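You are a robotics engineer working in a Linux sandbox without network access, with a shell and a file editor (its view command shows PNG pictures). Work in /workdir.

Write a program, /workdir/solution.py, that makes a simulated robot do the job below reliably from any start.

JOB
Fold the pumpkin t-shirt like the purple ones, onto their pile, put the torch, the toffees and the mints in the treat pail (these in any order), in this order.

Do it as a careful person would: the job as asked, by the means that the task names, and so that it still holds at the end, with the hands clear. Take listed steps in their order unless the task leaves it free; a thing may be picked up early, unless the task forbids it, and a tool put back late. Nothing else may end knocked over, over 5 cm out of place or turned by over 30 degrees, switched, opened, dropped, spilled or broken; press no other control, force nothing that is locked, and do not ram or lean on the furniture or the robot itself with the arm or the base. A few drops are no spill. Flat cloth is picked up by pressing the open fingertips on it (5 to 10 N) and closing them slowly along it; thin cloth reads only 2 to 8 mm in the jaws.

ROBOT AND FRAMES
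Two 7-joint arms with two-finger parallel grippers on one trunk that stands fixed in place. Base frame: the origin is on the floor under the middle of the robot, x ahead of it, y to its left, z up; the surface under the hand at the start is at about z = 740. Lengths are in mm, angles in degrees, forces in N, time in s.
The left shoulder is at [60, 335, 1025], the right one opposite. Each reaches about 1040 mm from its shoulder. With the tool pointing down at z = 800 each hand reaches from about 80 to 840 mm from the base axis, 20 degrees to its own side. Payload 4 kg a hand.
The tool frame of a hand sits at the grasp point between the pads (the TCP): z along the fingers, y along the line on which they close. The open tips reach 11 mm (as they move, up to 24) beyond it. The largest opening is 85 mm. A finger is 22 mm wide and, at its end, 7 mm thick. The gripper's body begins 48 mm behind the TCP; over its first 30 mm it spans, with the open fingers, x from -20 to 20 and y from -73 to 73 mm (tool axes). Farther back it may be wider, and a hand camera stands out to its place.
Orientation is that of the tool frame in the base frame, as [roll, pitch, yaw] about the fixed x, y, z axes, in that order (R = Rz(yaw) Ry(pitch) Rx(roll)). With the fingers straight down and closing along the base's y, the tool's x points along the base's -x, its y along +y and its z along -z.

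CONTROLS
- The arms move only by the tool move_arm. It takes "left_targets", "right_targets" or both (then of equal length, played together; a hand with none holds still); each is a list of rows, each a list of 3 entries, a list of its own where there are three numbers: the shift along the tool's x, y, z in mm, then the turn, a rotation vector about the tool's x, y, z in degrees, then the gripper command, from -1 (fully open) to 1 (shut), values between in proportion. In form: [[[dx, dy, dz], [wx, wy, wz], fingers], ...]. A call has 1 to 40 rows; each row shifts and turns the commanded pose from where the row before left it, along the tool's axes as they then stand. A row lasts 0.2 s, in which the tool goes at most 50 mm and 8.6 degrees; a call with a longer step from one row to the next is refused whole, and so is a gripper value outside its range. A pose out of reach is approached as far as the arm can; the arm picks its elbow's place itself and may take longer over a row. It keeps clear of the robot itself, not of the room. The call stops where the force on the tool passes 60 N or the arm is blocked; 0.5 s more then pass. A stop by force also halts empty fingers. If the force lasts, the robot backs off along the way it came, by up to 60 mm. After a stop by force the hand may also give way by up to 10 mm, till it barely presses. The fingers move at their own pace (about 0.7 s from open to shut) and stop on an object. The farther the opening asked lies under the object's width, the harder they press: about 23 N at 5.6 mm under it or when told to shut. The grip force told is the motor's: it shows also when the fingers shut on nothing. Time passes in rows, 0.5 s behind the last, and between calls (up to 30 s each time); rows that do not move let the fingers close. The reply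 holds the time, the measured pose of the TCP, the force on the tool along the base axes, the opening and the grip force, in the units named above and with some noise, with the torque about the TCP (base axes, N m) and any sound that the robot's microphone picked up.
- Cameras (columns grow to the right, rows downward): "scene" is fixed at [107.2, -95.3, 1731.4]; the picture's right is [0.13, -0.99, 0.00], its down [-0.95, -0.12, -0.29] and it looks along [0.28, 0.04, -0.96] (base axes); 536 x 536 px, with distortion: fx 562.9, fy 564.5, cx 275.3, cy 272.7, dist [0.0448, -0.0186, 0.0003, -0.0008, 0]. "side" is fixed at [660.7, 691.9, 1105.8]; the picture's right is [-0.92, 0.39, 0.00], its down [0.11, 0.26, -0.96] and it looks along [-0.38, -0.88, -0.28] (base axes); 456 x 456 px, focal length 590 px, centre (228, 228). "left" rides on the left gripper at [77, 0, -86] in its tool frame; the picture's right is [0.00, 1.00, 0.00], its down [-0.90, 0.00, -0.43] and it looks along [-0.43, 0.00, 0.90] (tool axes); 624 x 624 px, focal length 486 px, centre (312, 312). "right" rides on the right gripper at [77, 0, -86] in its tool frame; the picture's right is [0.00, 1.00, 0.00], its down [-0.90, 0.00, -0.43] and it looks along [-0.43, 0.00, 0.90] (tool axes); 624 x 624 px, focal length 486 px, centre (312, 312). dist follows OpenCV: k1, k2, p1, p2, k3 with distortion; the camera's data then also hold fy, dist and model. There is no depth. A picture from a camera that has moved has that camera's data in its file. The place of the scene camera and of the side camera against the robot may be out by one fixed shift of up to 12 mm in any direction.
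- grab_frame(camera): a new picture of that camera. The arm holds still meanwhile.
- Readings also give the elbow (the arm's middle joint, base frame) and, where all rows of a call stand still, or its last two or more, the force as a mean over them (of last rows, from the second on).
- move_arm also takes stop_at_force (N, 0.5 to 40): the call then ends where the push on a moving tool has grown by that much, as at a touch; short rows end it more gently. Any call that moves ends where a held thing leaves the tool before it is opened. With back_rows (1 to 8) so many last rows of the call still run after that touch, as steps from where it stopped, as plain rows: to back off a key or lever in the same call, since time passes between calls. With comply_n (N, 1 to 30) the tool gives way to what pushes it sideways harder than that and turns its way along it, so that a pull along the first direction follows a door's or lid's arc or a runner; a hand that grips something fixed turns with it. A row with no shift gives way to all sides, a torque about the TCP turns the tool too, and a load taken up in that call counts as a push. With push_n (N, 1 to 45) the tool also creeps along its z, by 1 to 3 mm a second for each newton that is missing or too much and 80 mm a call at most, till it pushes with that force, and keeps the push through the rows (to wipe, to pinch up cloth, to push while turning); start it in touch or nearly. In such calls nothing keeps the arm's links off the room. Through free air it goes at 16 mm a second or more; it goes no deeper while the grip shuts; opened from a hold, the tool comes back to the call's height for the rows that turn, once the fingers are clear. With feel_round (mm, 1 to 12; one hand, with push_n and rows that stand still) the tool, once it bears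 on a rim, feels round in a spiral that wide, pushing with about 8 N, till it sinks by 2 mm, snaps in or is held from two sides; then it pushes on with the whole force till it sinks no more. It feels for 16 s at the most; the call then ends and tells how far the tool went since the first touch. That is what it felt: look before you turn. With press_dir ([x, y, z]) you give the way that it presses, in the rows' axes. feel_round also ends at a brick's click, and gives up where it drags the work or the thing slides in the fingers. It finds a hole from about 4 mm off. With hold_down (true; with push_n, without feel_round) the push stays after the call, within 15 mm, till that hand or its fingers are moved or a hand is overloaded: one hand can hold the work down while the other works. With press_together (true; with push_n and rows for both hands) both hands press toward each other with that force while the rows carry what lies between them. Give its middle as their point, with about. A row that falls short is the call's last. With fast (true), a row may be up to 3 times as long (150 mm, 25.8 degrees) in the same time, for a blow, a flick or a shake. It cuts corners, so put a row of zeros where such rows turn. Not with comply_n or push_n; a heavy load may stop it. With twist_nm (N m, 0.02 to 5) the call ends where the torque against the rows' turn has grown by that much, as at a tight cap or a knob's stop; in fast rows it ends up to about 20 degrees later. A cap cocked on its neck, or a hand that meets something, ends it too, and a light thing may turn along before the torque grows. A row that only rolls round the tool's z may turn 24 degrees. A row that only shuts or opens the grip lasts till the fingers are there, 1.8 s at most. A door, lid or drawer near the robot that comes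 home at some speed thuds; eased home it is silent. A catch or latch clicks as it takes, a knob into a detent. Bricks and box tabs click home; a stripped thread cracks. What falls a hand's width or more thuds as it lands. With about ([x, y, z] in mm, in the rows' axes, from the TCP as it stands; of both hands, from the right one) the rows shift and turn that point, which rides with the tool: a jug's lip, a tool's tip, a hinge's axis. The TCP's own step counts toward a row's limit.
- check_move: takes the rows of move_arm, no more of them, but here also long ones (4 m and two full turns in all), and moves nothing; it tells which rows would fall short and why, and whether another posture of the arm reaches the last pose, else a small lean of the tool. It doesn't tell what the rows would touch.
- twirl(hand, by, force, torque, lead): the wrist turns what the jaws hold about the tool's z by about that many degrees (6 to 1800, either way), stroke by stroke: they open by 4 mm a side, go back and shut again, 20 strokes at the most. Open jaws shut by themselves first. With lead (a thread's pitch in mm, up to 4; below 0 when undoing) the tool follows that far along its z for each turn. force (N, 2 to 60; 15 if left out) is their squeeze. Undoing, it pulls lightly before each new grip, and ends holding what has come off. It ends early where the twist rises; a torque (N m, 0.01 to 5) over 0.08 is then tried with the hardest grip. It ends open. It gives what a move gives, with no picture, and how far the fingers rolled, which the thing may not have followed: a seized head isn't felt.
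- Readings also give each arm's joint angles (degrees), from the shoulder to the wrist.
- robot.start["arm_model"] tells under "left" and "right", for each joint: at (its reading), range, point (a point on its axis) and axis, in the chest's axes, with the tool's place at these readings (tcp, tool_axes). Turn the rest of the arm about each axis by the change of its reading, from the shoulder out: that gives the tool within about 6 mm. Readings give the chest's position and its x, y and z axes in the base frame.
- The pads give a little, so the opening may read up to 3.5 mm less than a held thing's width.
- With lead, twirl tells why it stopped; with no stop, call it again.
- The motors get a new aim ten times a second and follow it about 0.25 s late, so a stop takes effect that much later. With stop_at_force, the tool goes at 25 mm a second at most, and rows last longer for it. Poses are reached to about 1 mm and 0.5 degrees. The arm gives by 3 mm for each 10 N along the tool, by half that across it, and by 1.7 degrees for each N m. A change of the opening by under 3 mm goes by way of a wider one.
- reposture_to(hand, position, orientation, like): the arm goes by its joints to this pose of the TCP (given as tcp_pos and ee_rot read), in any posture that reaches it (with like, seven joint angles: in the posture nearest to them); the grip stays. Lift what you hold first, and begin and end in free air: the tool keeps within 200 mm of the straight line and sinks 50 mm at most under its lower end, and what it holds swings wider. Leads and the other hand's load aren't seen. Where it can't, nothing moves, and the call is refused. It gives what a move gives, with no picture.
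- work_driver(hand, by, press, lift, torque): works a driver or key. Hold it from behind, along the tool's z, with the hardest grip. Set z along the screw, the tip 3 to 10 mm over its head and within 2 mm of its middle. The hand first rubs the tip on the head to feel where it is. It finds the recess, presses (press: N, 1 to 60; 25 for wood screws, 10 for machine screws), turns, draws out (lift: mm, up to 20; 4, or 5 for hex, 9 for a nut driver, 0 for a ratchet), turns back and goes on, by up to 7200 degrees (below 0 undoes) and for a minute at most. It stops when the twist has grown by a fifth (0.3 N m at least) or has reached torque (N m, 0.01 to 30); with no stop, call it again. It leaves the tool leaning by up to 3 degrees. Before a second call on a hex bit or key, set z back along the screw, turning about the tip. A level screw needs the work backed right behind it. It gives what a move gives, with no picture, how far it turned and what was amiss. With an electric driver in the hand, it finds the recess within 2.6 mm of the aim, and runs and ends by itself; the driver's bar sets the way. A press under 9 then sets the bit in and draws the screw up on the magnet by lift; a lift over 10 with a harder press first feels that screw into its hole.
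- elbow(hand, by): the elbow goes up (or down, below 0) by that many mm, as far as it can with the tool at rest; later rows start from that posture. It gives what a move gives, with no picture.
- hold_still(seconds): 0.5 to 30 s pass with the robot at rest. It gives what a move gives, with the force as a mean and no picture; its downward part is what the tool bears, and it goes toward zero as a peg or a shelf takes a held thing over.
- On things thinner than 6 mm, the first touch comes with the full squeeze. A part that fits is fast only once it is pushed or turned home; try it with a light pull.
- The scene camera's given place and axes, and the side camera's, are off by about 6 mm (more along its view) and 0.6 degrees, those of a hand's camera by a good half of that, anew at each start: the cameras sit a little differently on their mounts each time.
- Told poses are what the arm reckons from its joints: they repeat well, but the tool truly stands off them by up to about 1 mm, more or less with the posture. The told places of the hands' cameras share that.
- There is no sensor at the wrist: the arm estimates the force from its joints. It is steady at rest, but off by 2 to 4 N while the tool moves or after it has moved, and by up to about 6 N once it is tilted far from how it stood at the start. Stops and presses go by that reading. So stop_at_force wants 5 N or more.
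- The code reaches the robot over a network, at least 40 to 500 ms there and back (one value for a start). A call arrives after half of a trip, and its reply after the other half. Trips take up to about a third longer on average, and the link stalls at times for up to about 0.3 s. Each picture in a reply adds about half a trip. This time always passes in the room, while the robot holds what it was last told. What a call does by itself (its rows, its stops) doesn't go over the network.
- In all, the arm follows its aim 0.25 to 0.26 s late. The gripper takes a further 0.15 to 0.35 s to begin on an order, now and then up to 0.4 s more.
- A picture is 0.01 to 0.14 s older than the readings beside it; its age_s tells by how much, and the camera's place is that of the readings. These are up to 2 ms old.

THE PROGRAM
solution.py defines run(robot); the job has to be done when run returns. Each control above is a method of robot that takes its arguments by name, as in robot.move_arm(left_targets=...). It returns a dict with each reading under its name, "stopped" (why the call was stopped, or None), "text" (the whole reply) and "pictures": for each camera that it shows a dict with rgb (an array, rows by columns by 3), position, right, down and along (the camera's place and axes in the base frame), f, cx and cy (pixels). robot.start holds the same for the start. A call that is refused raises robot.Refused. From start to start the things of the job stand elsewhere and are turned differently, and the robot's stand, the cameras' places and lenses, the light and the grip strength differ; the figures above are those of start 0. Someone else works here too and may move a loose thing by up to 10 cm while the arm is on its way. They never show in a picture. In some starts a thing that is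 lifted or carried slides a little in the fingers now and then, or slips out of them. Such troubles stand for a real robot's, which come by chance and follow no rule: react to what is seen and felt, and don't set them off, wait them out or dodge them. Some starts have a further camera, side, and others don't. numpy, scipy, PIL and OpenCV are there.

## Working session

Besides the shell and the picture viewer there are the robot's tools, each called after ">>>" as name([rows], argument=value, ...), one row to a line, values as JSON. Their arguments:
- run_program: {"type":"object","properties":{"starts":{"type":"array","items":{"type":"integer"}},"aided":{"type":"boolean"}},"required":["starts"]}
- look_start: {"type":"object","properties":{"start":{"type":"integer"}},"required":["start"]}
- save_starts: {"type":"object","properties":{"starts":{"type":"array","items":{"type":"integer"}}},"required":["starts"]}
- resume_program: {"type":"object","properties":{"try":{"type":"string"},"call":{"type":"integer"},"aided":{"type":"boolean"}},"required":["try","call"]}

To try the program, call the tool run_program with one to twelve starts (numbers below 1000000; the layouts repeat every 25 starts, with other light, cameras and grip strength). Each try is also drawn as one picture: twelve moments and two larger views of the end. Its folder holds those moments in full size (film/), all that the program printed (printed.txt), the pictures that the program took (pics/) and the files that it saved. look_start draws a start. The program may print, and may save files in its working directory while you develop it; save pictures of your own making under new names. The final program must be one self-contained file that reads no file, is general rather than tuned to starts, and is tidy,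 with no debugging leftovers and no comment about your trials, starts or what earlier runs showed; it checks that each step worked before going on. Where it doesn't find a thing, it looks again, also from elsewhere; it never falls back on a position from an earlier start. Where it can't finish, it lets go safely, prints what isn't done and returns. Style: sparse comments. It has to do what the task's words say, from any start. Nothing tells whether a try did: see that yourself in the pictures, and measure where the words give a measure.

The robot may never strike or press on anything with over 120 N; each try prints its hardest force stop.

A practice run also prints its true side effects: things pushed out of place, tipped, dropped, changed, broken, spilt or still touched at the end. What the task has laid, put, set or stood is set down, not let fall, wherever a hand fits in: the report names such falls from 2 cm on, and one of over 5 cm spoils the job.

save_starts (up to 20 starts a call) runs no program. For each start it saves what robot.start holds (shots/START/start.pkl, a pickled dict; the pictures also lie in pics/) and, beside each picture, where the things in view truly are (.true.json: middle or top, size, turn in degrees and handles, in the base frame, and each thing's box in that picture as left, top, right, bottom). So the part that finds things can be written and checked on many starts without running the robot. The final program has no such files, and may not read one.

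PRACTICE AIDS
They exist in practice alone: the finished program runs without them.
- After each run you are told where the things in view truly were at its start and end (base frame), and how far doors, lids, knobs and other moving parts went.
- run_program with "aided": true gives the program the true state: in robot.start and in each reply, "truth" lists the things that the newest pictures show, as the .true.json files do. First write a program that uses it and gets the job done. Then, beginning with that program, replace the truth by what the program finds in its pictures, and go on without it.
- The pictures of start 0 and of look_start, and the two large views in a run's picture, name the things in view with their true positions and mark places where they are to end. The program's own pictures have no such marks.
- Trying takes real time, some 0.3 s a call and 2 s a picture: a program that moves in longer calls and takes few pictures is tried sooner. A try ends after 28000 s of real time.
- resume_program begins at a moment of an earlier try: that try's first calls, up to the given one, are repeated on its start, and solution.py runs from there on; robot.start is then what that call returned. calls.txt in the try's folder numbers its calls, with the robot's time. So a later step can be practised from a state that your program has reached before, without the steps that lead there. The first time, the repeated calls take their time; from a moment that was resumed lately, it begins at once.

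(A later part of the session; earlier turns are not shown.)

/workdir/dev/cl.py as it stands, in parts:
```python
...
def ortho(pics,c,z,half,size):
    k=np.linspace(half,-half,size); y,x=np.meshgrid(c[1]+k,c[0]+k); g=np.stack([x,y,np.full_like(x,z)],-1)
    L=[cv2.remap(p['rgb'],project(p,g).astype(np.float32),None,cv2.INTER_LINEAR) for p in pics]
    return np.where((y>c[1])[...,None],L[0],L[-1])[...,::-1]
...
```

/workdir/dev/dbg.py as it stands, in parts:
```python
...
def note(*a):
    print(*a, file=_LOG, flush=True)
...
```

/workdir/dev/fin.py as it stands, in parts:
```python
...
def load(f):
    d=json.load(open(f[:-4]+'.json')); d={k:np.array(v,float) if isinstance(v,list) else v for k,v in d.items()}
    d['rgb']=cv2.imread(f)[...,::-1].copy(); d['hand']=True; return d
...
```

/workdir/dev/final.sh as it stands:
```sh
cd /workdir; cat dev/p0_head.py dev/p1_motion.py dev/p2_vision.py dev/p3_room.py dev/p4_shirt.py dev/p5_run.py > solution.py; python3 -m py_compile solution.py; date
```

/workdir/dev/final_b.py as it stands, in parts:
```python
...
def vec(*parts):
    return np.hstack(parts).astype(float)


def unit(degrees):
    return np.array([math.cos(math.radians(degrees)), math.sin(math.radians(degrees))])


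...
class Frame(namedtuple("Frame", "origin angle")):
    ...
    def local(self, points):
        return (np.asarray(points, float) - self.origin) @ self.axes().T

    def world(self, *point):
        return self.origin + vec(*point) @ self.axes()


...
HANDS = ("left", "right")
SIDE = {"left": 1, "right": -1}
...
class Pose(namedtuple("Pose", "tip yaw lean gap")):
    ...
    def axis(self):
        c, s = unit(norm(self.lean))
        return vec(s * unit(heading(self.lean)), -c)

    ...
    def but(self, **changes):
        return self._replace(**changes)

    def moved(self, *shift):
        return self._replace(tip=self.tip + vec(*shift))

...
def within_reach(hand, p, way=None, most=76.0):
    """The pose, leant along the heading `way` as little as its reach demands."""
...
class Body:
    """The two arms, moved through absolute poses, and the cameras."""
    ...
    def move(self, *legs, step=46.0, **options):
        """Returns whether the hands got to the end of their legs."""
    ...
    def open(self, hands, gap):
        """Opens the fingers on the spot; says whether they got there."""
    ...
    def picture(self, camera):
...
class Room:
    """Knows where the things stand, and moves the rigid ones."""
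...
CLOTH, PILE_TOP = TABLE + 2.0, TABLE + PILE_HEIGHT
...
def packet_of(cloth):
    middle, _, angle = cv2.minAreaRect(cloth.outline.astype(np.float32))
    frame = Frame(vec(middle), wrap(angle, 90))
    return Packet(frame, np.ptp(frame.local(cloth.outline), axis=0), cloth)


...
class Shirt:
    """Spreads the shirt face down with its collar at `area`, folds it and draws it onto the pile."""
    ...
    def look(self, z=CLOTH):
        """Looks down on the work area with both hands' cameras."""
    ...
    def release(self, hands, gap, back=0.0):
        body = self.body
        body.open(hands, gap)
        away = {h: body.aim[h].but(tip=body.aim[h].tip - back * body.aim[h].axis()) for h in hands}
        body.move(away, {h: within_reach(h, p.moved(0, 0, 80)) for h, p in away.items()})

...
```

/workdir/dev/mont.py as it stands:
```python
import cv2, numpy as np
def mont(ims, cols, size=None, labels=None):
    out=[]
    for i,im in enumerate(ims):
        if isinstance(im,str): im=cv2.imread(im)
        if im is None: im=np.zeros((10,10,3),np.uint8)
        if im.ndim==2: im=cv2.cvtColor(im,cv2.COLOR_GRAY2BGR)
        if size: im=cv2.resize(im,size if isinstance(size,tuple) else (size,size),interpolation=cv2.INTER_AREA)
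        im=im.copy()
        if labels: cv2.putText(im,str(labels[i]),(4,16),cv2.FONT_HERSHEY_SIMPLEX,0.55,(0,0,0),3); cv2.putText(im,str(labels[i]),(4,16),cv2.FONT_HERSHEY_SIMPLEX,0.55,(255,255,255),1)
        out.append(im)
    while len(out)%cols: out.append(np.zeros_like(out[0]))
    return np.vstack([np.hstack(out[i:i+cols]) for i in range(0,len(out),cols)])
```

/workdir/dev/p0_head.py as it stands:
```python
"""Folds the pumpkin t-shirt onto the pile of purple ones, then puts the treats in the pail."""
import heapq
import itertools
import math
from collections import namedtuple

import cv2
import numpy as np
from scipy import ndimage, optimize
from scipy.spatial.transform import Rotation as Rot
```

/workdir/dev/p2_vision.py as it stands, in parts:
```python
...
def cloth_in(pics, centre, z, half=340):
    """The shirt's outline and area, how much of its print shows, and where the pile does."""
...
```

View /workdir/viz/m1.png

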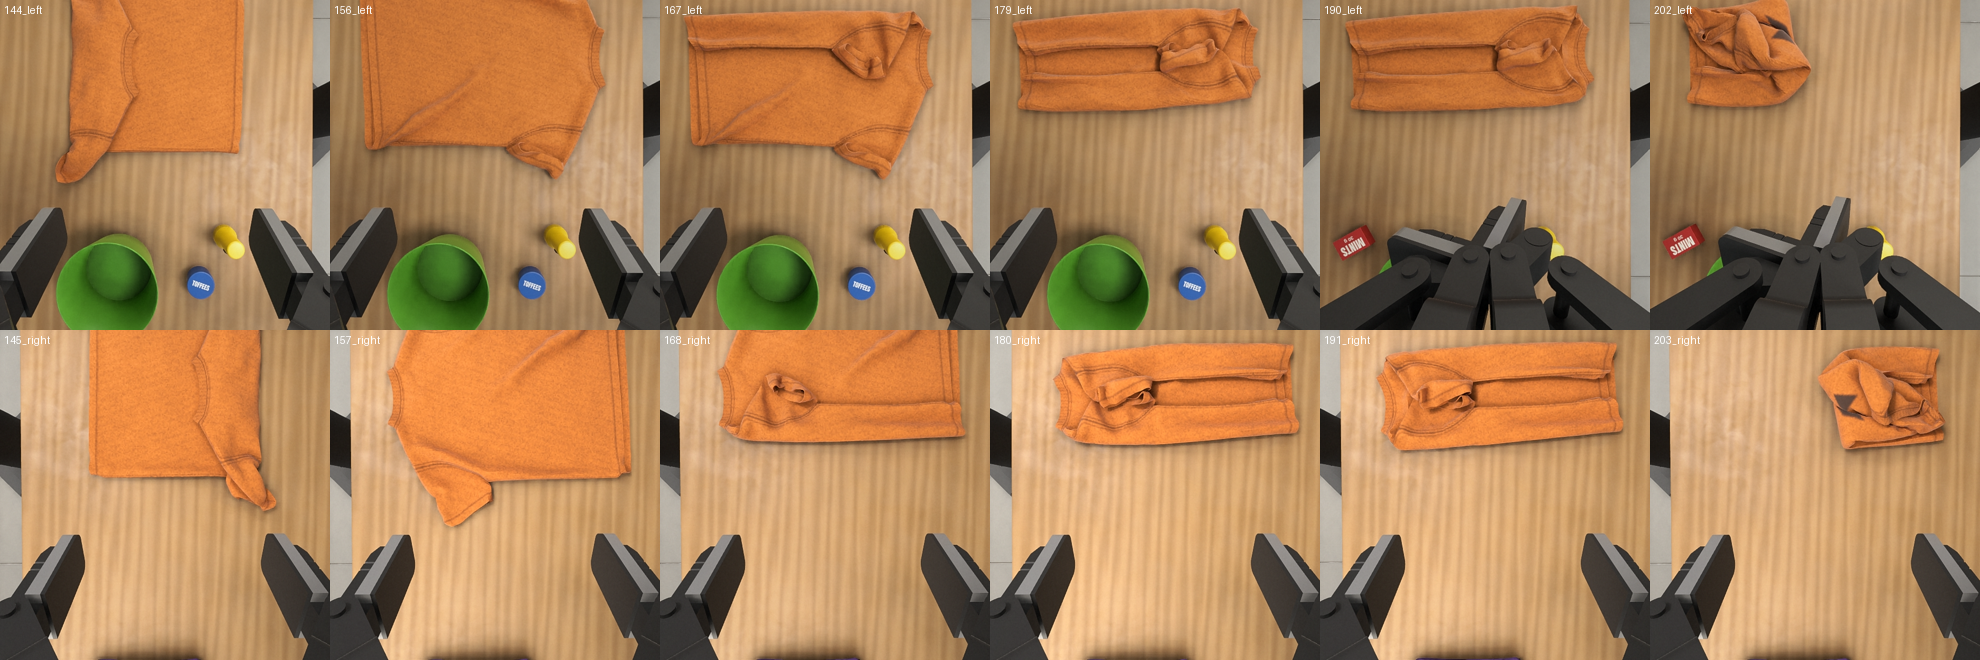

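```bash
cd /workdir; grep -h "fold_half" runs/0[23]*/log.txt | sed 's/ j\[[^]]*\]//g' | cut -c1-220 | tail -50; cat dev/mk.sh; cat dev/dbg* 2>/dev/null | head -60
```

```text
#83 [176.7 942s] travel<pinch<fold_half l:[356,108,911] y-99 l[-4,-27] F[-1.4,-0.1,1.8] g48.4 r:[382,-16,910] y101 l[-5,26] F[-0.5,-1.1,-0.5] g48.4 
#84 [179.7 965s] pinch<fold_half<fold l:[358,107,748] y-99 l[-4,-27] F[-0.4,0.4,6.5] g2.0 r:[383,-15,748] y101 l[-5,27] F[0.8,-0.5,7.4] g3.2 
#85 [184.1 1021s] fold_half<fold l:[752,133,762] y-99 l[-2,-27] F[-1.0,-0.8,1.2] g2.0 r:[730,3,762] y101 l[0,27] F[-0.8,0.9,1.0] g3.2 
#86 [185.7 1046s] open<release<fold_half l:[753,134,762] y-99 l[-2,-27] F[-1.9,0.8,1.0] g26.0 r:[730,3,761] y101 l[0,27] F[-0.7,1.4,0.2] g26.4 
#87 [186.9 1061s] release<fold_half<fold l:[754,145,864] y-99 l[1,-27] F[-2.1,2.1,-1.0] g26.0 r:[731,-7,863] y101 l[0,27] F[-1.3,1.0,-1.6] g26.4 
#105 [240.4 977s] travel<pinch<fold_half l:[376,38,909] y-98 l[-4,-27] F[2.5,0.2,1.8] g45.3 r:[395,-75,911] y102 l[-5,26] F[0.1,1.9,-0.6] g45.5 
#106 [243.7 1000s] pinch<fold_half<fold l:[380,36,748] y-99 l[-3,-27] F[3.4,-0.1,13.6] g3.2 r:[396,-74,748] y102 l[-5,27] F[1.2,2.1,8.2] g2.8 
#107 [248.4 1071s] fold_half<fold l:[785,57,762] y-98 l[6,-27] F[0.9,0.0,-0.6] g2.8 r:[773,-60,762] y102 l[5,27] F[0.6,-1.0,0.9] g2.8 
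#108 [250.2 1099s] open<release<fold_half l:[785,58,762] y-99 l[6,-27] F[1.9,0.4,-0.7] g26.0 r:[773,-61,762] y102 l[5,27] F[-0.2,-0.8,-0.5] g25.5 
#109 [251.7 1118s] release<fold_half<fold l:[781,69,864] y-99 l[6,-27] F[1.8,1.4,-0.9] g26.0 r:[771,-72,864] y102 l[5,27] F[0.4,0.5,-1.8] g25.5 
#202 [425.4 2249s] travel<pinch<fold_half l:[419,29,911] y-98 l[-4,-27] F[1.2,3.5,-0.3] g45.6 r:[453,-85,910] y103 l[-6,26] F[2.3,-3.2,-1.7] g45.3 
#203 [428.5 2269s] pinch<fold_half<fold l:[421,28,747] y-98 l[-4,-27] F[2.8,4.6,5.7] g2.1 r:[454,-84,747] y103 l[-6,27] F[0.9,-2.3,1.9] g3.3 
#204 [433.1 2324s] fold_half<fold l:[830,52,764] y-98 l[14,-26] F[-0.4,0.8,1.4] g2.1 r:[809,-65,763] y103 l[9,27] F[0.0,-2.1,1.0] g3.3 
#205 [434.9 2342s] open<release<fold_half l:[830,52,763] y-98 l[14,-26] F[-0.6,1.9,0.3] g26.1 r:[809,-65,763] y102 l[9,27] F[-0.1,-2.5,-0.8] g26.1 
#206 [436.1 2354s] release<fold_half<fold l:[824,63,864] y-98 l[16,-27] F[-0.3,1.9,-2.6] g26.1 r:[806,-76,864] y102 l[11,28] F[-0.2,-2.3,-2.8] g26.1 
#127 [254.5 1026s] travel<pinch<fold_half l:[386,-5,910] y-98 l[-4,-27] F[0.8,1.4,2.4] g44.8 r:[388,-130,909] y102 l[-6,26] F[-1.5,-1.4,0.7] g45.1 
#128 [257.4 1049s] pinch<fold_half<fold l:[388,-6,747] y-98 l[-4,-27] F[1.8,1.1,8.4] g2.2 r:[392,-129,748] y102 l[-5,27] F[1.7,1.4,12.8] g3.0 
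#129 [261.4 1109s] fold_half<fold l:[762,12,764] y-98 l[4,-27] F[-0.6,1.8,1.3] g2.2 r:[772,-119,764] y102 l[2,27] F[0.2,0.8,2.5] g3.0 
#130 [263.0 1134s] open<release<fold_half l:[761,12,761] y-98 l[4,-27] F[0.5,0.3,2.8] g26.3 r:[771,-119,761] y102 l[2,27] F[-0.4,-0.1,-0.1] g25.9 
#131 [264.2 1150s] release<fold_half<fold l:[760,23,863] y-98 l[6,-27] F[0.7,0.2,1.7] g26.3 r:[771,-130,863] y102 l[4,27] F[0.2,0.3,1.4] g25.9 
#91 [200.0 1139s] travel<pinch<fold_half l:[378,-50,909] y-98 l[-4,-27] F[-0.1,0.8,-4.8] g44.8 r:[388,-168,908] y102 l[-5,26] F[-0.4,0.9,0.1] g45.6 
#92 [203.4 1174s] pinch<fold_half<fold l:[381,-51,748] y-98 l[-3,-27] F[0.7,1.6,7.1] g2.8 r:[394,-166,747] y102 l[-4,27] F[3.2,2.2,16.5] g9.2 
#93 [207.5 1247s] fold_half<fold l:[762,-31,762] y-98 l[6,-26] F[0.0,-0.8,-1.9] g2.8 r:[762,-157,761] y102 l[0,27] F[0.9,1.6,1.3] g3.6 
#94 [209.3 1284s] open<release<fold_half l:[762,-31,762] y-98 l[6,-26] F[-1.0,2.0,-2.5] g25.6 r:[762,-157,760] y102 l[0,27] F[1.2,1.5,1.0] g25.6 
#95 [210.6 1304s] release<fold_half<fold l:[759,-20,864] y-98 l[6,-26] F[-0.2,1.5,-4.0] g25.6 r:[761,-169,862] y102 l[2,27] F[1.0,0.1,-0.6] g25.6 
#113 [236.3 963s] travel<pinch<fold_half l:[434,182,911] y-103 l[-6,-26] F[0.1,-1.2,-0.3] g44.9 r:[429,58,910] y97 l[-3,27] F[-0.6,0.0,1.2] g44.9 
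#114 [239.7 992s] pinch<fold_half<fold l:[435,181,747] y-103 l[-6,-26] F[1.1,1.6,7.6] g2.9 r:[431,58,748] y98 l[-3,27] F[0.7,0.8,9.4] g3.5 
#115 [244.5 1068s] fold_half<fold l:[818,176,762] y-103 l[9,-27] F[0.1,-1.0,1.4] g2.4 r:[812,47,762] y98 l[16,26] F[-0.3,-1.1,1.7] g3.3 
#116 [246.2 1091s] open<release<fold_half l:[818,176,762] y-103 l[9,-27] F[0.7,-0.5,0.8] g26.4 r:[812,47,762] y98 l[16,26] F[-0.8,-1.6,1.2] g26.4 
#117 [247.5 1108s] release<fold_half<fold l:[814,187,863] y-103 l[11,-27] F[0.8,-1.7,-1.9] g26.4 r:[804,37,862] y98 l[16,26] F[-1.2,-1.5,1.3] g26.4 
#132 [293.3 1244s] travel<pinch<fold_half l:[477,46,910] y-100 l[-5,-27] F[1.5,2.1,0.1] g44.9 r:[493,-72,910] y100 l[-4,26] F[1.1,-2.0,-0.7] g44.9 
#133 [296.3 1269s] pinch<fold_half<fold l:[481,45,748] y-100 l[-4,-27] F[4.6,0.0,8.2] g2.0 r:[496,-71,747] y101 l[-4,27] F[2.5,-1.2,8.8] g3.2 
#134 [300.6 1330s] fold_half<fold l:[882,52,764] y-100 l[23,-27] F[-2.1,0.9,3.3] g2.0 r:[865,-70,766] y100 l[21,27] F[2.6,0.1,-0.1] g3.2 
#135 [302.6 1363s] open<release<fold_half l:[881,52,762] y-100 l[23,-27] F[-0.1,0.5,1.5] g25.7 r:[864,-70,764] y100 l[20,27] F[2.3,0.2,-0.7] g26.4 
#136 [303.8 1384s] release<fold_half<fold l:[871,63,862] y-100 l[23,-27] F[-0.1,1.5,-0.5] g26.0 r:[854,-82,864] y100 l[20,27] F[0.1,-0.1,-0.4] g26.4 
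#91 [216.8 1158s] travel<pinch<fold_half l:[377,9,909] y-99 l[-4,-26] F[-1.9,0.5,0.7] g45.5 r:[379,-111,909] y100 l[-5,26] F[-1.1,-1.1,-1.6] g45.5 
#92 [219.9 1191s] pinch<fold_half<fold l:[380,8,748] y-100 l[-4,-27] F[-0.9,0.6,13.1] g2.8 r:[380,-110,747] y101 l[-4,27] F[0.1,0.4,8.8] g3.2 
#93 [224.4 1283s] fold_half<fold l:[773,15,762] y-100 l[6,-26] F[-2.3,-0.7,2.3] g2.5 r:[771,-111,762] y100 l[3,26] F[-1.0,-0.1,0.8] g2.8 
#94 [226.3 1308s] open<release<fold_half l:[772,15,762] y-100 l[5,-26] F[-0.7,1.5,0.8] g26.5 r:[771,-111,763] y100 l[3,26] F[-1.0,-1.0,-0.4] g26.0 
#95 [228.3 1331s] release<fold_half<fold l:[768,26,863] y-100 l[5,-26] F[-1.7,1.4,1.2] g26.5 r:[770,-122,865] y101 l[5,27] F[-0.1,-0.2,-0.1] g26.0 
#113 [231.7 876s] travel<pinch<fold_half l:[484,40,910] y-98 l[-4,-27] F[-2.4,0.0,-0.4] g44.9 r:[507,-77,909] y102 l[-5,26] F[-0.1,0.9,-0.1] g44.9 
#114 [234.8 905s] pinch<fold_half<fold l:[486,40,748] y-98 l[-3,-27] F[-0.3,2.1,6.1] g2.0 r:[510,-76,747] y102 l[-5,27] F[1.0,1.1,8.5] g3.7 
#115 [239.7 972s] fold_half<fold l:[879,48,764] y-98 l[24,-26] F[-2.0,1.2,-0.1] g2.0 r:[864,-75,764] y102 l[19,27] F[-0.1,1.8,1.9] g3.7 
#116 [242.3 1009s] open<release<fold_half l:[879,48,764] y-98 l[24,-26] F[-2.5,2.3,0.2] g25.8 r:[864,-75,763] y102 l[19,27] F[0.8,1.4,1.0] g25.5 
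#117 [243.6 1030s] release<fold_half<fold l:[870,58,864] y-98 l[24,-26] F[-2.2,0.2,-0.6] g25.8 r:[855,-87,864] y102 l[19,27] F[1.0,3.4,1.8] g25.5 
#130 [251.4 1185s] travel<pinch<fold_half l:[392,69,909] y-102 l[-5,-26] F[0.2,1.1,-1.2] g44.8 r:[379,-57,907] y98 l[-4,26] F[0.6,-1.1,-1.3] g45.2 
#131 [254.5 1219s] pinch<fold_half<fold l:[395,68,748] y-102 l[-5,-26] F[1.7,0.3,11.3] g4.0 r:[383,-56,747] y98 l[-3,27] F[1.9,-0.6,12.0] g2.0 
#132 [259.0 1299s] fold_half<fold l:[761,62,762] y-102 l[2,-27] F[0.7,-0.4,-1.0] g3.6 r:[769,-71,761] y98 l[4,26] F[-0.3,0.5,-0.4] g2.0 
#133 [260.8 1325s] open<release<fold_half l:[761,62,762] y-102 l[2,-27] F[-0.5,-0.3,-1.9] g25.6 r:[769,-71,761] y98 l[4,26] F[-1.7,-2.6,-1.4] g25.6 
#134 [261.9 1341s] release<fold_half<fold l:[760,74,864] y-102 l[4,-27] F[-0.6,0.6,-2.2] g25.6 r:[767,-81,862] y98 l[4,26] F[-2.0,-2.2,-1.9] g26.0 
cd /workdir; cat dev/p0_head.py dev/p1_motion.py dev/p2_vision.py dev/p3_room.py dev/p4_shirt.py dev/p5_run.py dev/dbg.py dev/$1.py > solution.py; python3 -m py_compile solution.py; date
import time, pickle, os, re
_LOG = open("log.txt", "w")
def note(*a):
    print(*a, file=_LOG, flush=True)
np.set_printoptions(suppress=True, precision=1, linewidth=220)
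START = int(re.search(r"start(\d+)", os.getcwd()).group(1)) if re.search(r"start(\d+)", os.getcwd()) else -1
_T0 = time.time(); _N = [0]
def _wrap_robot(robot):
    class R:
        Refused = robot.Refused
        start = robot.start
        calls = 0
        def __getattr__(self, k):
            def call(**kw):
                R.calls += 1
                try:
                    r = getattr(robot, k)(**kw)
                except robot.Refused as e:
                    note("  REFUSED", k, str(e)[:200]); raise
                if k == "grab_frame": R.truth = r.get("truth")
                return r
            return call
    return R()
def _who():
    import sys
    f, names = sys._getframe(2), []
    while f and len(names) < 3:
        if f.f_code.co_name[0] not in "_<" and f.f_code.co_name != "run": names.append(f.f_code.co_name)
        f = f.f_back
    return "<".join(names)
def log(b, tag, hands):
    s = b.state
    out = []
    for h in hands:
        m = b.measured(h, b.aim[h])
        out.append(f"{h[0]}:{np.round(m.tip).astype(int).tolist()} y{m.yaw:.0f} l{np.round(m.lean).astype(int).tolist()} F{s[h+'_wrist_force']} g{s[h+'_finger_gap']} j{np.round(s[h+'_joint angles']).astype(int).tolist()}".replace(", ", ","))
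    extra = [l for l in s["text"].split("\n") if "out of reach" in l or "stopped" in l or "sound" in l or "clear" in l or "meet" in l]
    note(f"#{b.robot.calls} [{s['clock']:.1f} {time.time()-_T0:.0f}s] {tag}", *out, *["!! " + e[:200] for e in extra], "STOP " + str(s["stopped"])[:150] if s["stopped"] else "")
_init = Body.__init__
def _linit(self, robot): _init(self, _wrap_robot(robot))
Body.__init__ = _linit
_picture = Body.picture
def _saved(self, camera):
    p = _picture(self, camera)
    _N[0] += 1
    with open(f"v{_N[0]:03d}_{camera}.pkl", "wb") as f:
        pickle.dump({"pic": p, "s": {"truth": self.robot.truth}, "who": _who()}, f)
    note(f"#{self.robot.calls} pic {_N[0]} {camera} {_who()}")
    return p
Body.picture = _saved
_move = Body.move
def _logged(self, *a, **k):
    r = _move(self, *a, **k)
    log(self, _who() + ("" if r else " SHORT"), [h for h in HANDS if any(h in leg for leg in a)])
    return r
Body.move = _logged
_settle = Body.settle
def _lsettle(self, hand, p):
    _settle(self, hand, p)
    log(self, "settle<" + _who(), [hand])
```

```bash
cd /workdir; cat > dev/e26.py <<'E'
def run(robot):
    body = Body(robot)
    fr = Frame(vec(0, 0), 1.4)
    at = {h: body.aim[h].but(gap=0.0) for h in HANDS}
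    for h in HANDS: body.aim[h] = at[h].moved(0, 0, -3.6)
    spots = {h: fr.local(at[h].tip[:2]) for h in HANDS}
    crease = spots["left"][0] + 207
    legs = []
    for angle in (20, 45, 70, 95, 120, 145, 165, 180):
        legs.append({})
        for hand, (along, across) in spots.items():
            c, s = (crease - along) * unit(angle)
            tip = vec(fr.world(crease - c, across + (4 + SIDE[hand] * 3) * angle / 180), CLOTH + 4 + 0.75 * s + 16 * min(angle / 90, 1))
            legs[-1][hand] = within_reach(hand, at[hand].but(tip=tip), fr.angle)
    for leg in legs:
        note("aim", {h: (p.tip.round(), p.lean.round()) for h, p in leg.items()})
        ok = body.move(leg, step=40.0)
        if not ok: break
        if leg is legs[1]: body.picture("left"); body.picture("right")
    body.picture("left"); body.picture("right"); body.picture("scene")
E
sh dev/mk.sh e26
```

```text
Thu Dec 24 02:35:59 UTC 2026
```

>>> resume_program(try="033_start2182", call=148, aided=true)

```text
start 2182: the program ran to its end; ended at 340 s after 13 calls; force stops 0; side effects: pumpkin tee is still touched; picture: runs/036_start2182/film.png
truly, at the start (base frame, mm): pumpkin t-shirt middle [547.0, -256.0, 775.0], its own corners (two of the hem, then the upper outer ends) [[503.0, -244.0, 743.0], [538.0, -265.0, 741.0], [563.0, -340.0, 741.0], [566.0, -153.0, 741.0]], the middle of its top edge [602.0, -262.0, 746.0], 20% lying open; torch middle [328.0, 178.0, 782.0], turned 152.0 degrees; treat pail top [628.0, 197.0, 744.0], turned -98.0 degrees; toffees middle [431.0, 145.0, 755.0], turned 169.0 degrees; mints middle [520.0, 10.0, 752.0], turned 24.0 degrees; treat pail middle [628.0, 197.0, 790.0], turned -98.0 degrees
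truly, at the end (base frame, mm): pumpkin t-shirt middle [704.0, -2.0, 755.0], its own corners (two of the hem, then the upper outer ends) [[767.0, 18.0, 754.0], [772.0, -26.0, 746.0], [724.0, -46.0, 749.0], [719.0, 69.0, 748.0]], the middle of its top edge [775.0, 0.0, 764.0], 23% lying open; torch middle [435.0, 314.0, 782.0], turned 150.0 degrees; treat pail top [627.0, 374.0, 744.0], turned -101.0 degrees; toffees middle [480.0, 394.0, 755.0], turned 161.0 degrees; treat pail middle [627.0, 374.0, 790.0], turned -101.0 degrees
```

```bash
cd /workdir; sh dev/final.sh; cut -c1-300 runs/036_start2182/log.txt
```

```text
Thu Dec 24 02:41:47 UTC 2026
aim {'left': (array([395.,  46., 803.]), array([ -3., -27.])), 'right': (array([402., -74., 801.]), array([-5., 27.]))}
#1 [327.6 33s]  l:[392,48,800] y-99 l[-4,-27] F[-0.4,-0.6,-1.8] g2.4 j[-18,50,-59,118,38,26,39] r:[400,-75,798] y102 l[-5,27] F[0.6,-0.8,-1.9] g3.1 j[-26,58,-69,116,49,36,36] 
aim {'left': (array([443.,  48., 864.]), array([ -3., -27.])), 'right': (array([449., -72., 861.]), array([-5., 27.]))}
#2 [328.9 50s]  l:[441,49,860] y-99 l[-4,-27] F[0.4,-1.6,-2.0] g2.4 j[-22,51,-68,106,32,41,46] r:[447,-73,859] y102 l[-5,26] F[-0.2,-1.6,-1.2] g3.1 j[-27,58,-76,104,41,49,43] 
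#3 pic 1 left 
#4 pic 2 right 
aim {'left': (array([519.,  51., 904.]), array([ -3., -27.])), 'right': (array([523., -70., 901.]), array([-5., 27.]))}
#5 [331.4 82s]  l:[518,52,900] y-99 l[-4,-27] F[0.7,0.6,-1.4] g2.4 j[-20,54,-70,88,31,56,52] r:[522,-69,898] y102 l[-5,26] F[0.2,0.1,0.0] g3.1 j[-23,60,-78,87,39,62,50] 
aim {'left': (array([608.,  54., 917.]), array([ -3., -27.])), 'right': (array([610., -68., 913.]), array([-5., 27.]))}
#6 [332.8 98s]  l:[606,54,911] y-99 l[-4,-27] F[-1.1,-1.3,-2.2] g2.4 j[-14,60,-68,67,31,68,60] r:[609,-68,909] y102 l[-5,26] F[0.4,-1.5,-0.3] g3.1 j[-16,65,-76,65,39,74,59] 
aim {'left': (array([693.,  57., 896.]), array([ -3., -27.])), 'right': (array([694., -66., 893.]), array([-5., 27.]))}
#7 [334.4 110s]  l:[692,58,889] y-99 l[-4,-27] F[-1.2,-0.8,-0.9] g2.4 j[-5,69,-64,42,32,79,70] r:[692,-66,889] y102 l[-5,26] F[0.1,-1.1,-0.8] g3.1 j[-6,72,-72,39,40,84,71] 
aim {'left': (array([759.,  59., 851.]), array([  2., -27.])), 'right': (array([758., -64., 849.]), array([ 3., 27.]))}
#8 [335.8 120s]  l:[758,60,843] y-99 l[1,-27] F[-0.6,-0.1,-1.3] g2.4 j[0,76,-61,28,34,79,77] r:[756,-64,844] y102 l[2,26] F[-0.4,-0.9,-0.3] g3.1 j[-3,76,-70,32,43,77,77] 
aim {'left': (array([789.,  61., 802.]), array([  7., -27.])), 'right': (array([788., -63., 801.]), array([ 8., 27.]))}
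#9 [337.0 131s]  l:[787,61,794] y-99 l[6,-27] F[-1.2,-0.8,-0.8] g2.4 j[-2,79,-62,31,38,69,78] r:[785,-64,795] y102 l[7,27] F[-0.2,-0.8,0.7] g3.1 j[-4,80,-71,35,48,69,78] 
aim {'left': (array([796.,  62., 762.]), array([  7., -27.])), 'right': (array([795., -63., 762.]), array([ 8., 27.]))}
#10 [338.4 143s]  l:[793,63,755] y-99 l[6,-26] F[0.7,-1.3,0.5] g2.4 j[-1,83,-61,29,38,67,80] r:[792,-64,757] y102 l[7,27] F[0.5,-1.3,1.9] g3.1 j[-3,84,-70,33,48,67,80] 
#11 pic 3 left 
#12 pic 4 right 
#13 pic 5 scene 
```

```bash
cd /workdir; cat > dev/e27.py <<'E'
def run(robot):
    body = Body(robot)
    fr = Frame(vec(0, 0), 1.4)
    at = {h: body.aim[h].but(gap=0.0) for h in HANDS}
    for h in HANDS: body.aim[h] = at[h]
    spots = {"left": fr.local(vec(381, 46)), "right": fr.local(vec(390, -74))}
    crease = spots["left"][0] + 207
    legs = []
    for angle in (45, 70, 95, 120, 145, 165, 180):
        legs.append({})
        for hand, (along, across) in spots.items():
            c, s = (crease - along) * unit(angle)
            tip = vec(fr.world(crease - c, across + (4 + SIDE[hand] * 3) * angle / 180), CLOTH + 4 + 0.75 * s + 16 * min(angle / 90, 1))
            legs[-1][hand] = within_reach(hand, at[hand].but(tip=tip), fr.angle)
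    body.move(*legs, step=40.0)
    room = Room(body); sh = Shirt(room, (385, -10))
    sh.release(HANDS, 26.0, back=25.0)
    p = packet_of(sh.look(CLOTH + 3)); note(p.frame, p.size, p.cloth.area / np.prod(p.size))
E
sh dev/mk.sh e27; grep -h "SHIRT packet" runs/0[23]*/log.txt | head -5;  for r in runs/0[23]*/; do [ -f $r/log.txt ] && grep -m1 "SHIRT packet" $r/log.txt | sed "s|^|$r |"; done | cut -c1-110; cat dev/fin.py
```

```text
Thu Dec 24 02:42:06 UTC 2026
SHIRT packet [148. 632.] a-1.5 230x190 f0.88
SHIRT packet [ 17. 629.] a-2.5 229x184 f0.89
SHIRT packet [5. 4.] a-1.2 222x198 f0.87
SHIRT packet [122. 406.] a-1.0 215x208 f0.93
SHIRT packet [ 21. 399.] a-4.1 216x201 f0.92
runs/027_start1652/ SHIRT packet [148. 632.] a-1.5 230x190 f0.88
runs/027_start1656/ SHIRT packet [122. 406.] a-1.0 215x208 f0.93
runs/027_start1686/ SHIRT packet [199. 713.] a-0.3 222x229 f0.90
runs/027_start1695/ SHIRT packet [171. 382.] a0.4 225x221 f0.93
runs/027_start1721/ SHIRT packet [153. 636.] a-3.8 229x207 f0.89
runs/027_start1728/ SHIRT packet [145. 396.] a0.9 211x184 f0.92
runs/027_start1731/ SHIRT packet [130. 400.] a1.6 214x188 f0.90
runs/027_start1766/ SHIRT packet [164. 403.] a-0.3 230x194 f0.90
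runs/027_start1770/ SHIRT packet [200. 411.] a0.4 235x174 f0.89
runs/027_start1783/ SHIRT packet [239. 451.] a4.9 235x207 f0.89
runs/027_start1798/ SHIRT packet [218. 539.] a3.6 229x190 f0.92
runs/028_start1805/ SHIRT packet [ 775. -134.] a2.7 213x196 f0.90 purple 0 None
runs/028_start1849/ SHIRT packet [675.   7.] a-4.9 228x215 f0.88 purple 0 None
runs/028_start1856/ SHIRT packet [692.  54.] a0.7 221x185 f0.88 purple 0 None
runs/028_start1895/ SHIRT packet [671. -46.] a0.0 232x193 f0.92 purple 0 None
runs/028_start1916/ SHIRT packet [716. 109.] a3.7 230x188 f0.92 purple 0 None
runs/028_start1933/ SHIRT packet [672.   3.] a-1.9 231x193 f0.88 purple 0 None
runs/028_start1986/ SHIRT packet [679. -57.] a-3.9 224x211 f0.85 purple 0 None
runs/028_start2003/ SHIRT packet [683. 159.] a2.2 219x180 f0.90 purple 0 None
runs/028_start2037/ SHIRT packet [673. -91.] a5.2 206x183 f0.90 purple 0 None
runs/028_start2059/ SHIRT packet [730. -13.] a-1.4 208x202 f0.93 purple 0 None
runs/029_start2100/ SHIRT packet [701. -12.] a-2.8 231x183 f0.91 purple 0 None
runs/029_start2101/ SHIRT packet [712.  10.] a4.8 232x186 f0.89 purple 0 None
runs/029_start2102/ SHIRT packet [831.  -6.] a-1.9 241x171 f0.86 purple 0 None
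runs/029_start2104/ SHIRT packet [803.  -7.] a-0.7 229x196 f0.89 purple 0 None
runs/029_start2107/ SHIRT packet [709.  -7.] a0.0 231x181 f0.91 purple 0 None
runs/029_start2110/ SHIRT packet [699.  -9.] a2.7 237x185 f0.89 purple 0 None
runs/029_start2113/ SHIRT packet [696.  -9.] a0.0 235x179 f0.83 purple 0 None
runs/029_start2114/ SHIRT packet [686.   0.] a-1.3 223x210 f0.86 purple 0 None
runs/029_start2115/ SHIRT packet [692.  12.] a-0.8 225x184 f0.86 purple 0 None
runs/029_start2117/ SHIRT packet [703.  -9.] a0.0 235x180 f0.91 purple 0 None
runs/029_start2119/ SHIRT packet [683.   3.] a-2.3 222x200 f0.90 purple 0 None
runs/030_start2128/ SHIRT packet [702. 157.] a2.4 213x184 f0.91 purple 0 None
runs/030_start2130/ SHIRT packet [ 810. -155.] a5.5 227x187 f0.86 purple 0 None
runs/030_start2131/ SHIRT packet [672.  52.] a1.8 207x173 f0.88 purple 0 None
runs/030_start2133/ SHIRT packet [713.   1.] a4.3 229x175 f0.89 purple 0 None
runs/030_start2134/ SHIRT packet [760. -11.] a3.2 229x177 f0.85 purple 0 None
runs/030_start2136/ SHIRT packet [703. -59.] a0.0 231x187 f0.90 purple 0 None
runs/030_start2137/ SHIRT packet [701. -97.] a1.7 231x181 f0.86 purple 0 None
runs/030_start2141/ SHIRT packet [751. 107.] a-2.8 228x191 f0.91 purple 0 None
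runs/030_start2143/ SHIRT packet [811. -12.] a1.5 233x180 f0.88 purple 0 None
runs/030_start2145/ SHIRT packet [715. -51.] a-1.7 234x182 f0.91 purple 0 None
runs/030_start2146/ SHIRT packet [816. -20.] a1.0 232x181 f0.87 purple 0 None
runs/030_start2147/ SHIRT packet [700.  -5.] a-2.6 221x186 f0.92 purple 0 None
"""montage from a final build's pictures: the last look at the shirt on the pile, and the film's end view"""
import sys,os,glob,json; RUN=sys.argv[1]; KS=eval(sys.argv[2]) if len(sys.argv)>2 else None; sys.argv=['x']
exec(open('/workdir/dev/cl.py').read().split("if __name__")[0])
def load(f):
    d=json.load(open(f[:-4]+'.json')); d={k:np.array(v,float) if isinstance(v,list) else v for k,v in d.items()}
    d['rgb']=cv2.imread(f)[...,::-1].copy(); d['hand']=True; return d
if __name__=='__main__':
    rows=[]
    for r in sorted(glob.glob(f'/workdir/runs/{RUN}_start*')):
        k=int(r.split('start')[-1])
        if KS and k not in KS: continue
        for f in sorted(glob.glob(r+'/pics/*right.png'))[::-1]:
            p=load(f)
            if abs(p['position'][2]-1170)>4: continue
            c=axis(p,795); cl=cloth_in([p],c,792,260)
            if cl and abs(cl.outline.mean(0)-c).max()<70 and cl.area<70000:
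                m,s,a=cv2.minAreaRect(cl.outline.astype(np.float32)); fr=Frame(vec(m),wrap(a,90)); sz=np.ptp(fr.local(cl.outline),axis=0)
                print(k,os.path.basename(f),np.round(m),f'a{fr.angle:.1f}',sz.round())
                rows.append((f'{k} {sz[0]:.0f}x{sz[1]:.0f}',ortho([p],vec(m),792,150,480))); break
    cv2.imwrite('/workdir/viz/m2.png',mont([c[1] for c in rows],4,480,[c[0] for c in rows]))
```

>>> resume_program(try="033_start2182", call=149, aided=true)

```text
start 2182: the program ran to its end; ended at 341 s after 7 calls; force stops 1, the hardest at 60 N; side effects: none; picture: runs/037_start2182/film.png
truly, at the start (base frame, mm): pumpkin t-shirt middle [547.0, -256.0, 775.0], its own corners (two of the hem, then the upper outer ends) [[503.0, -244.0, 743.0], [538.0, -265.0, 741.0], [563.0, -340.0, 741.0], [566.0, -153.0, 741.0]], the middle of its top edge [602.0, -262.0, 746.0], 20% lying open; torch middle [328.0, 178.0, 782.0], turned 152.0 degrees; treat pail top [628.0, 197.0, 744.0], turned -98.0 degrees; toffees middle [431.0, 145.0, 755.0], turned 169.0 degrees; mints middle [520.0, 10.0, 752.0], turned 24.0 degrees; treat pail middle [628.0, 197.0, 790.0], turned -98.0 degrees
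truly, at the end (base frame, mm): pumpkin t-shirt middle [702.0, -2.0, 755.0], its own corners (two of the hem, then the upper outer ends) [[757.0, 12.0, 756.0], [766.0, -26.0, 747.0], [726.0, -52.0, 749.0], [730.0, 51.0, 749.0]], the middle of its top edge [818.0, 4.0, 742.0], 26% lying open; torch middle [435.0, 314.0, 782.0], turned 150.0 degrees; treat pail top [627.0, 374.0, 744.0], turned -101.0 degrees; toffees middle [480.0, 394.0, 755.0], turned 161.0 degrees; mints middle [772.0, 320.0, 752.0], turned 29.0 degrees; treat pail middle [627.0, 374.0, 790.0], turned -101.0 degrees
```

```bash
cd /workdir; sh dev/final.sh; cut -c1-300 runs/037_start2182/log.txt; python3 -c "
from PIL import Image
import glob
fs=sorted(glob.glob('runs/037_start2182/pics/*.png'))[-2:]
W=Image.new('RGB',(624*2,624))
for i,f in enumerate(fs): W.paste(Image.open(f),(624*i,0))
W.save('viz/m1.png')
"
```

```text
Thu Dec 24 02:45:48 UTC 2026
#1 [332.4 93s]  l:[795,63,763] y-99 l[6,-26] F[0.0,-0.9,-1.1] g2.4 j[0,82,-61,29,38,68,80] r:[792,-63,762] y101 l[7,27] F[-0.7,-1.6,1.2] g3.1 j[-3,83,-69,33,46,66,79] 
#2 [334.7 119s] open<release l:[795,63,763] y-99 l[6,-26] F[-0.2,1.3,-1.5] g25.5 j[0,82,-61,29,38,68,80] r:[792,-63,762] y101 l[7,27] F[0.5,-1.4,0.5] g26.2 j[-3,83,-69,33,46,67,80] 
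#3 [336.1 128s] release l:[792,74,865] y-99 l[9,-27] F[0.4,-0.1,-1.6] g25.5 j[-3,73,-61,32,35,71,77] r:[789,-74,864] y102 l[7,27] F[1.0,-1.1,0.1] g26.2 j[-3,76,-71,29,45,76,79] 
#4 [337.3 131s] rise<look l:[792,72,912] y-99 l[11,-28] F[-0.7,-1.3,-1.4] g25.5 j[-4,70,-64,34,37,71,76] r:[789,-73,910] y101 l[10,28] F[-0.5,-1.2,0.7] g26.2 j[-4,72,-72,32,44,75,77] 
#5 [339.7 133s] travel<look l:[605,196,1089] y-90 l[0,-25] F[0.1,-0.7,-2.0] g85.0 j[-26,47,-72,53,23,92,62] r:[605,-217,1088] y90 l[0,26] F[1.2,-0.3,-0.7] g85.0 j[-29,51,-80,53,30,94,60] 
#6 pic 1 left look
#7 pic 2 right look
Frame(origin=array([717.1,  -0.3]), angle=4.267893314361572) [235.6 179.7] 0.9027892668939886
```

View /workdir/viz/m1.png

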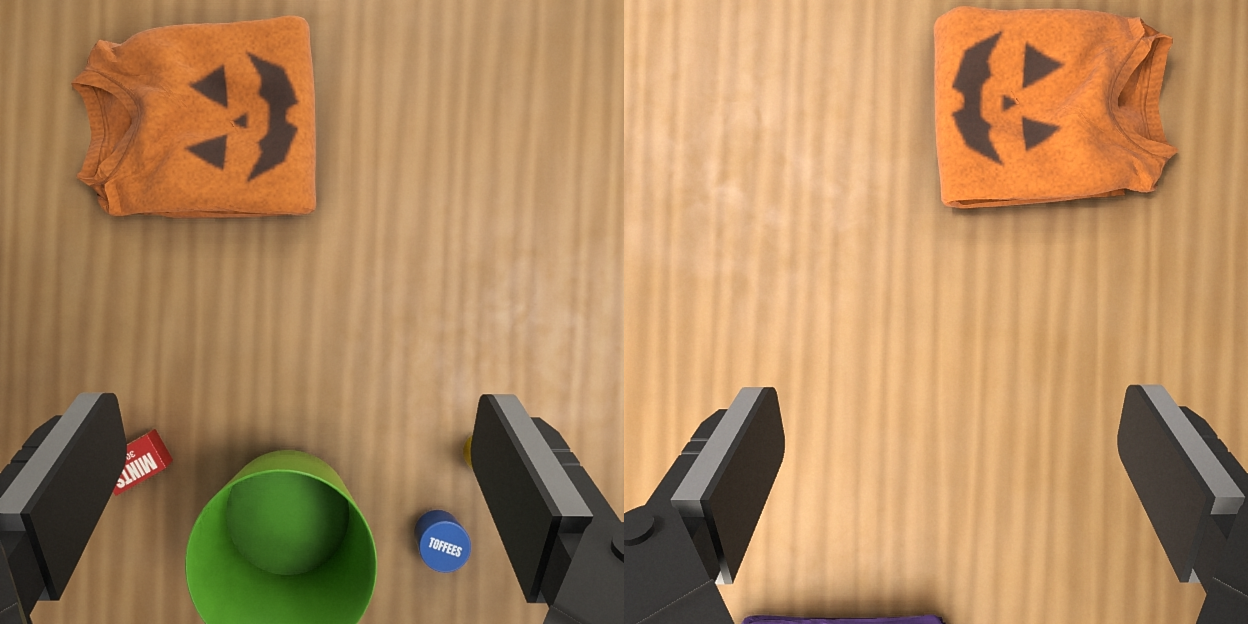

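```bash
cd /workdir; grep -n "Cloth\b" dev/p2_vision.py; sed -n '/^def cloth_in/,/^def [a-z_]*(.*$/p' dev/p2_vision.py | head -60; cat > dev/t_pk.py <<'E'
import sys; sys.argv=['x','0']
exec(open('/workdir/dev/fin.py').read().split("if __name__=='__main__':\n    rows")[0])
rows=[]
for r in sorted(glob.glob('/workdir/runs/03[13]_start*')):
    k=int(r.split('start')[-1]); fs=sorted(glob.glob(r+'/pics/*.png'))
    pairs=[(a,b) for a,b in zip(fs,fs[1:]) if 'left' in a and 'right' in b and int(os.path.basename(a)[:3])>60 and int(os.path.basename(b)[:3])-int(os.path.basename(a)[:3])==1]
    for a,b in pairs[::-1]:
        ps=[load(a),load(b)]
        if max(abs(p['position'][2]-1220) for p in ps)>6: continue
        c=np.mean([axis(p,745) for p in ps],0); cl=cloth_in(ps,c,745)
        if not cl: continue
        pk=packet_of(cl)
        print(k,os.path.basename(a),pk.size.round(),f'fill {cl.area/np.prod(pk.size):.2f} printed {cl.printed:.0f}')
        rows.append((f'{k}',ortho(ps[:1],pk.frame.origin,745,150,300))); break
cv2.imwrite('/workdir/viz/m2.png',mont([c[1] for c in rows],6,300,[c[0] for c in rows]))
E
python3 dev/t_pk.py
```

```text
114:Cloth = namedtuple("Cloth", "outline area printed purple")
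126:    return Cloth(contour(shirt) + corner, shirt.sum(), printed, np.argwhere(purple.T) + corner)
def cloth_in(pics, centre, z, half=340):
    """The shirt's outline and area, how much of its print shows, and where the pile does."""
    orange, dark, purple = (from_above(pics, name, centre, z, half) for name in ("shirt", "print", "pile"))
    patches = blobs(morph(orange, cv2.MORPH_CLOSE, 5), 4000)
    if not patches:
        return None
    shirt = ndimage.binary_fill_holes(patches[0] | (dark & morph(patches[0], cv2.MORPH_CLOSE, 45)))
    shirt = blobs(morph(shirt, cv2.MORPH_OPEN, 3))[0]
    printed, corner = (dark & morph(shirt, cv2.MORPH_ERODE, 9)).sum(), centre[:2] - half
    return Cloth(contour(shirt) + corner, shirt.sum(), printed, np.argwhere(purple.T) + corner)


def rings(*parts):Traceback (most recent call last):
  File "/workdir/dev/t_pk.py", line 12, in <module>
    pk=packet_of(cl)
       ^^^^^^^^^
NameError: name 'packet_of' is not defined
```

```bash
cd /workdir; cat dev/cl.py | head -12; sed -i "s|^rows=\[\]|exec(open('/workdir/dev/p3_room.py').read()); exec(open('/workdir/dev/p4_shirt.py').read()); rows=[]|" dev/t_pk.py; python3 dev/t_pk.py
```

```text
"""montage of the shirt looks: cl.py RUN size starts [columns]"""
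import sys,os,glob,pickle; sys.path.insert(0,'/workdir/dev')
exec(''.join(open(f'/workdir/dev/{n}.py').read() for n in ('p0_head','p1_motion','p2_vision')))
from mont import mont
def ortho(pics,c,z,half,size):
    k=np.linspace(half,-half,size); y,x=np.meshgrid(c[1]+k,c[0]+k); g=np.stack([x,y,np.full_like(x,z)],-1)
    L=[cv2.remap(p['rgb'],project(p,g).astype(np.float32),None,cv2.INTER_LINEAR) for p in pics]
    return np.where((y>c[1])[...,None],L[0],L[-1])[...,::-1]
def axis(p,z): return on_level(p,[(312,312-486*math.tan(math.radians(9 if z<760 else 5)))],740)[0]
def looks(r):
    ds=[(os.path.basename(f)[1:4],pickle.load(open(f,'rb'))) for f in sorted(glob.glob(r+'/v*pkl'))]
    out=[]
2150 148_left.png [225. 187.] fill 0.90 printed 2967
2152 147_left.png [449. 324.] fill 0.76 printed 0
2154 170_left.png [235. 184.] fill 0.88 printed 2626
2156 099_left.png [229. 166.] fill 0.91 printed 2736
2158 131_left.png [240. 182.] fill 0.90 printed 2604
2160 148_left.png [233. 171.] fill 0.90 printed 3121
2162 124_left.png [219. 181.] fill 0.91 printed 3072
2164 206_left.png [235. 172.] fill 0.91 printed 2557
2166 134_left.png [226. 175.] fill 0.89 printed 3212
2168 196_left.png [211. 185.] fill 0.89 printed 2445
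2171 171_left.png [206. 178.] fill 0.94 printed 2367
2173 187_left.png [237. 170.] fill 0.88 printed 2911
2176 171_left.png [227. 172.] fill 0.92 printed 2793
2177 182_left.png [231. 188.] fill 0.90 printed 2957
2178 156_left.png [227. 173.] fill 0.91 printed 2903
2180 177_left.png [225. 184.] fill 0.89 printed 3108
2182 202_left.png [232. 178.] fill 0.84 printed 794
2184 146_left.png [238. 172.] fill 0.87 printed 2425
2186 176_left.png [213. 180.] fill 0.91 printed 2980
2188 135_left.png [231. 187.] fill 0.89 printed 2794
2190 174_left.png [239. 190.] fill 0.88 printed 2578
2192 175_left.png [221. 179.] fill 0.91 printed 2628
2194 196_left.png [236. 170.] fill 0.89 printed 2920
2195 111_left.png [228. 187.] fill 0.88 printed 2817
```

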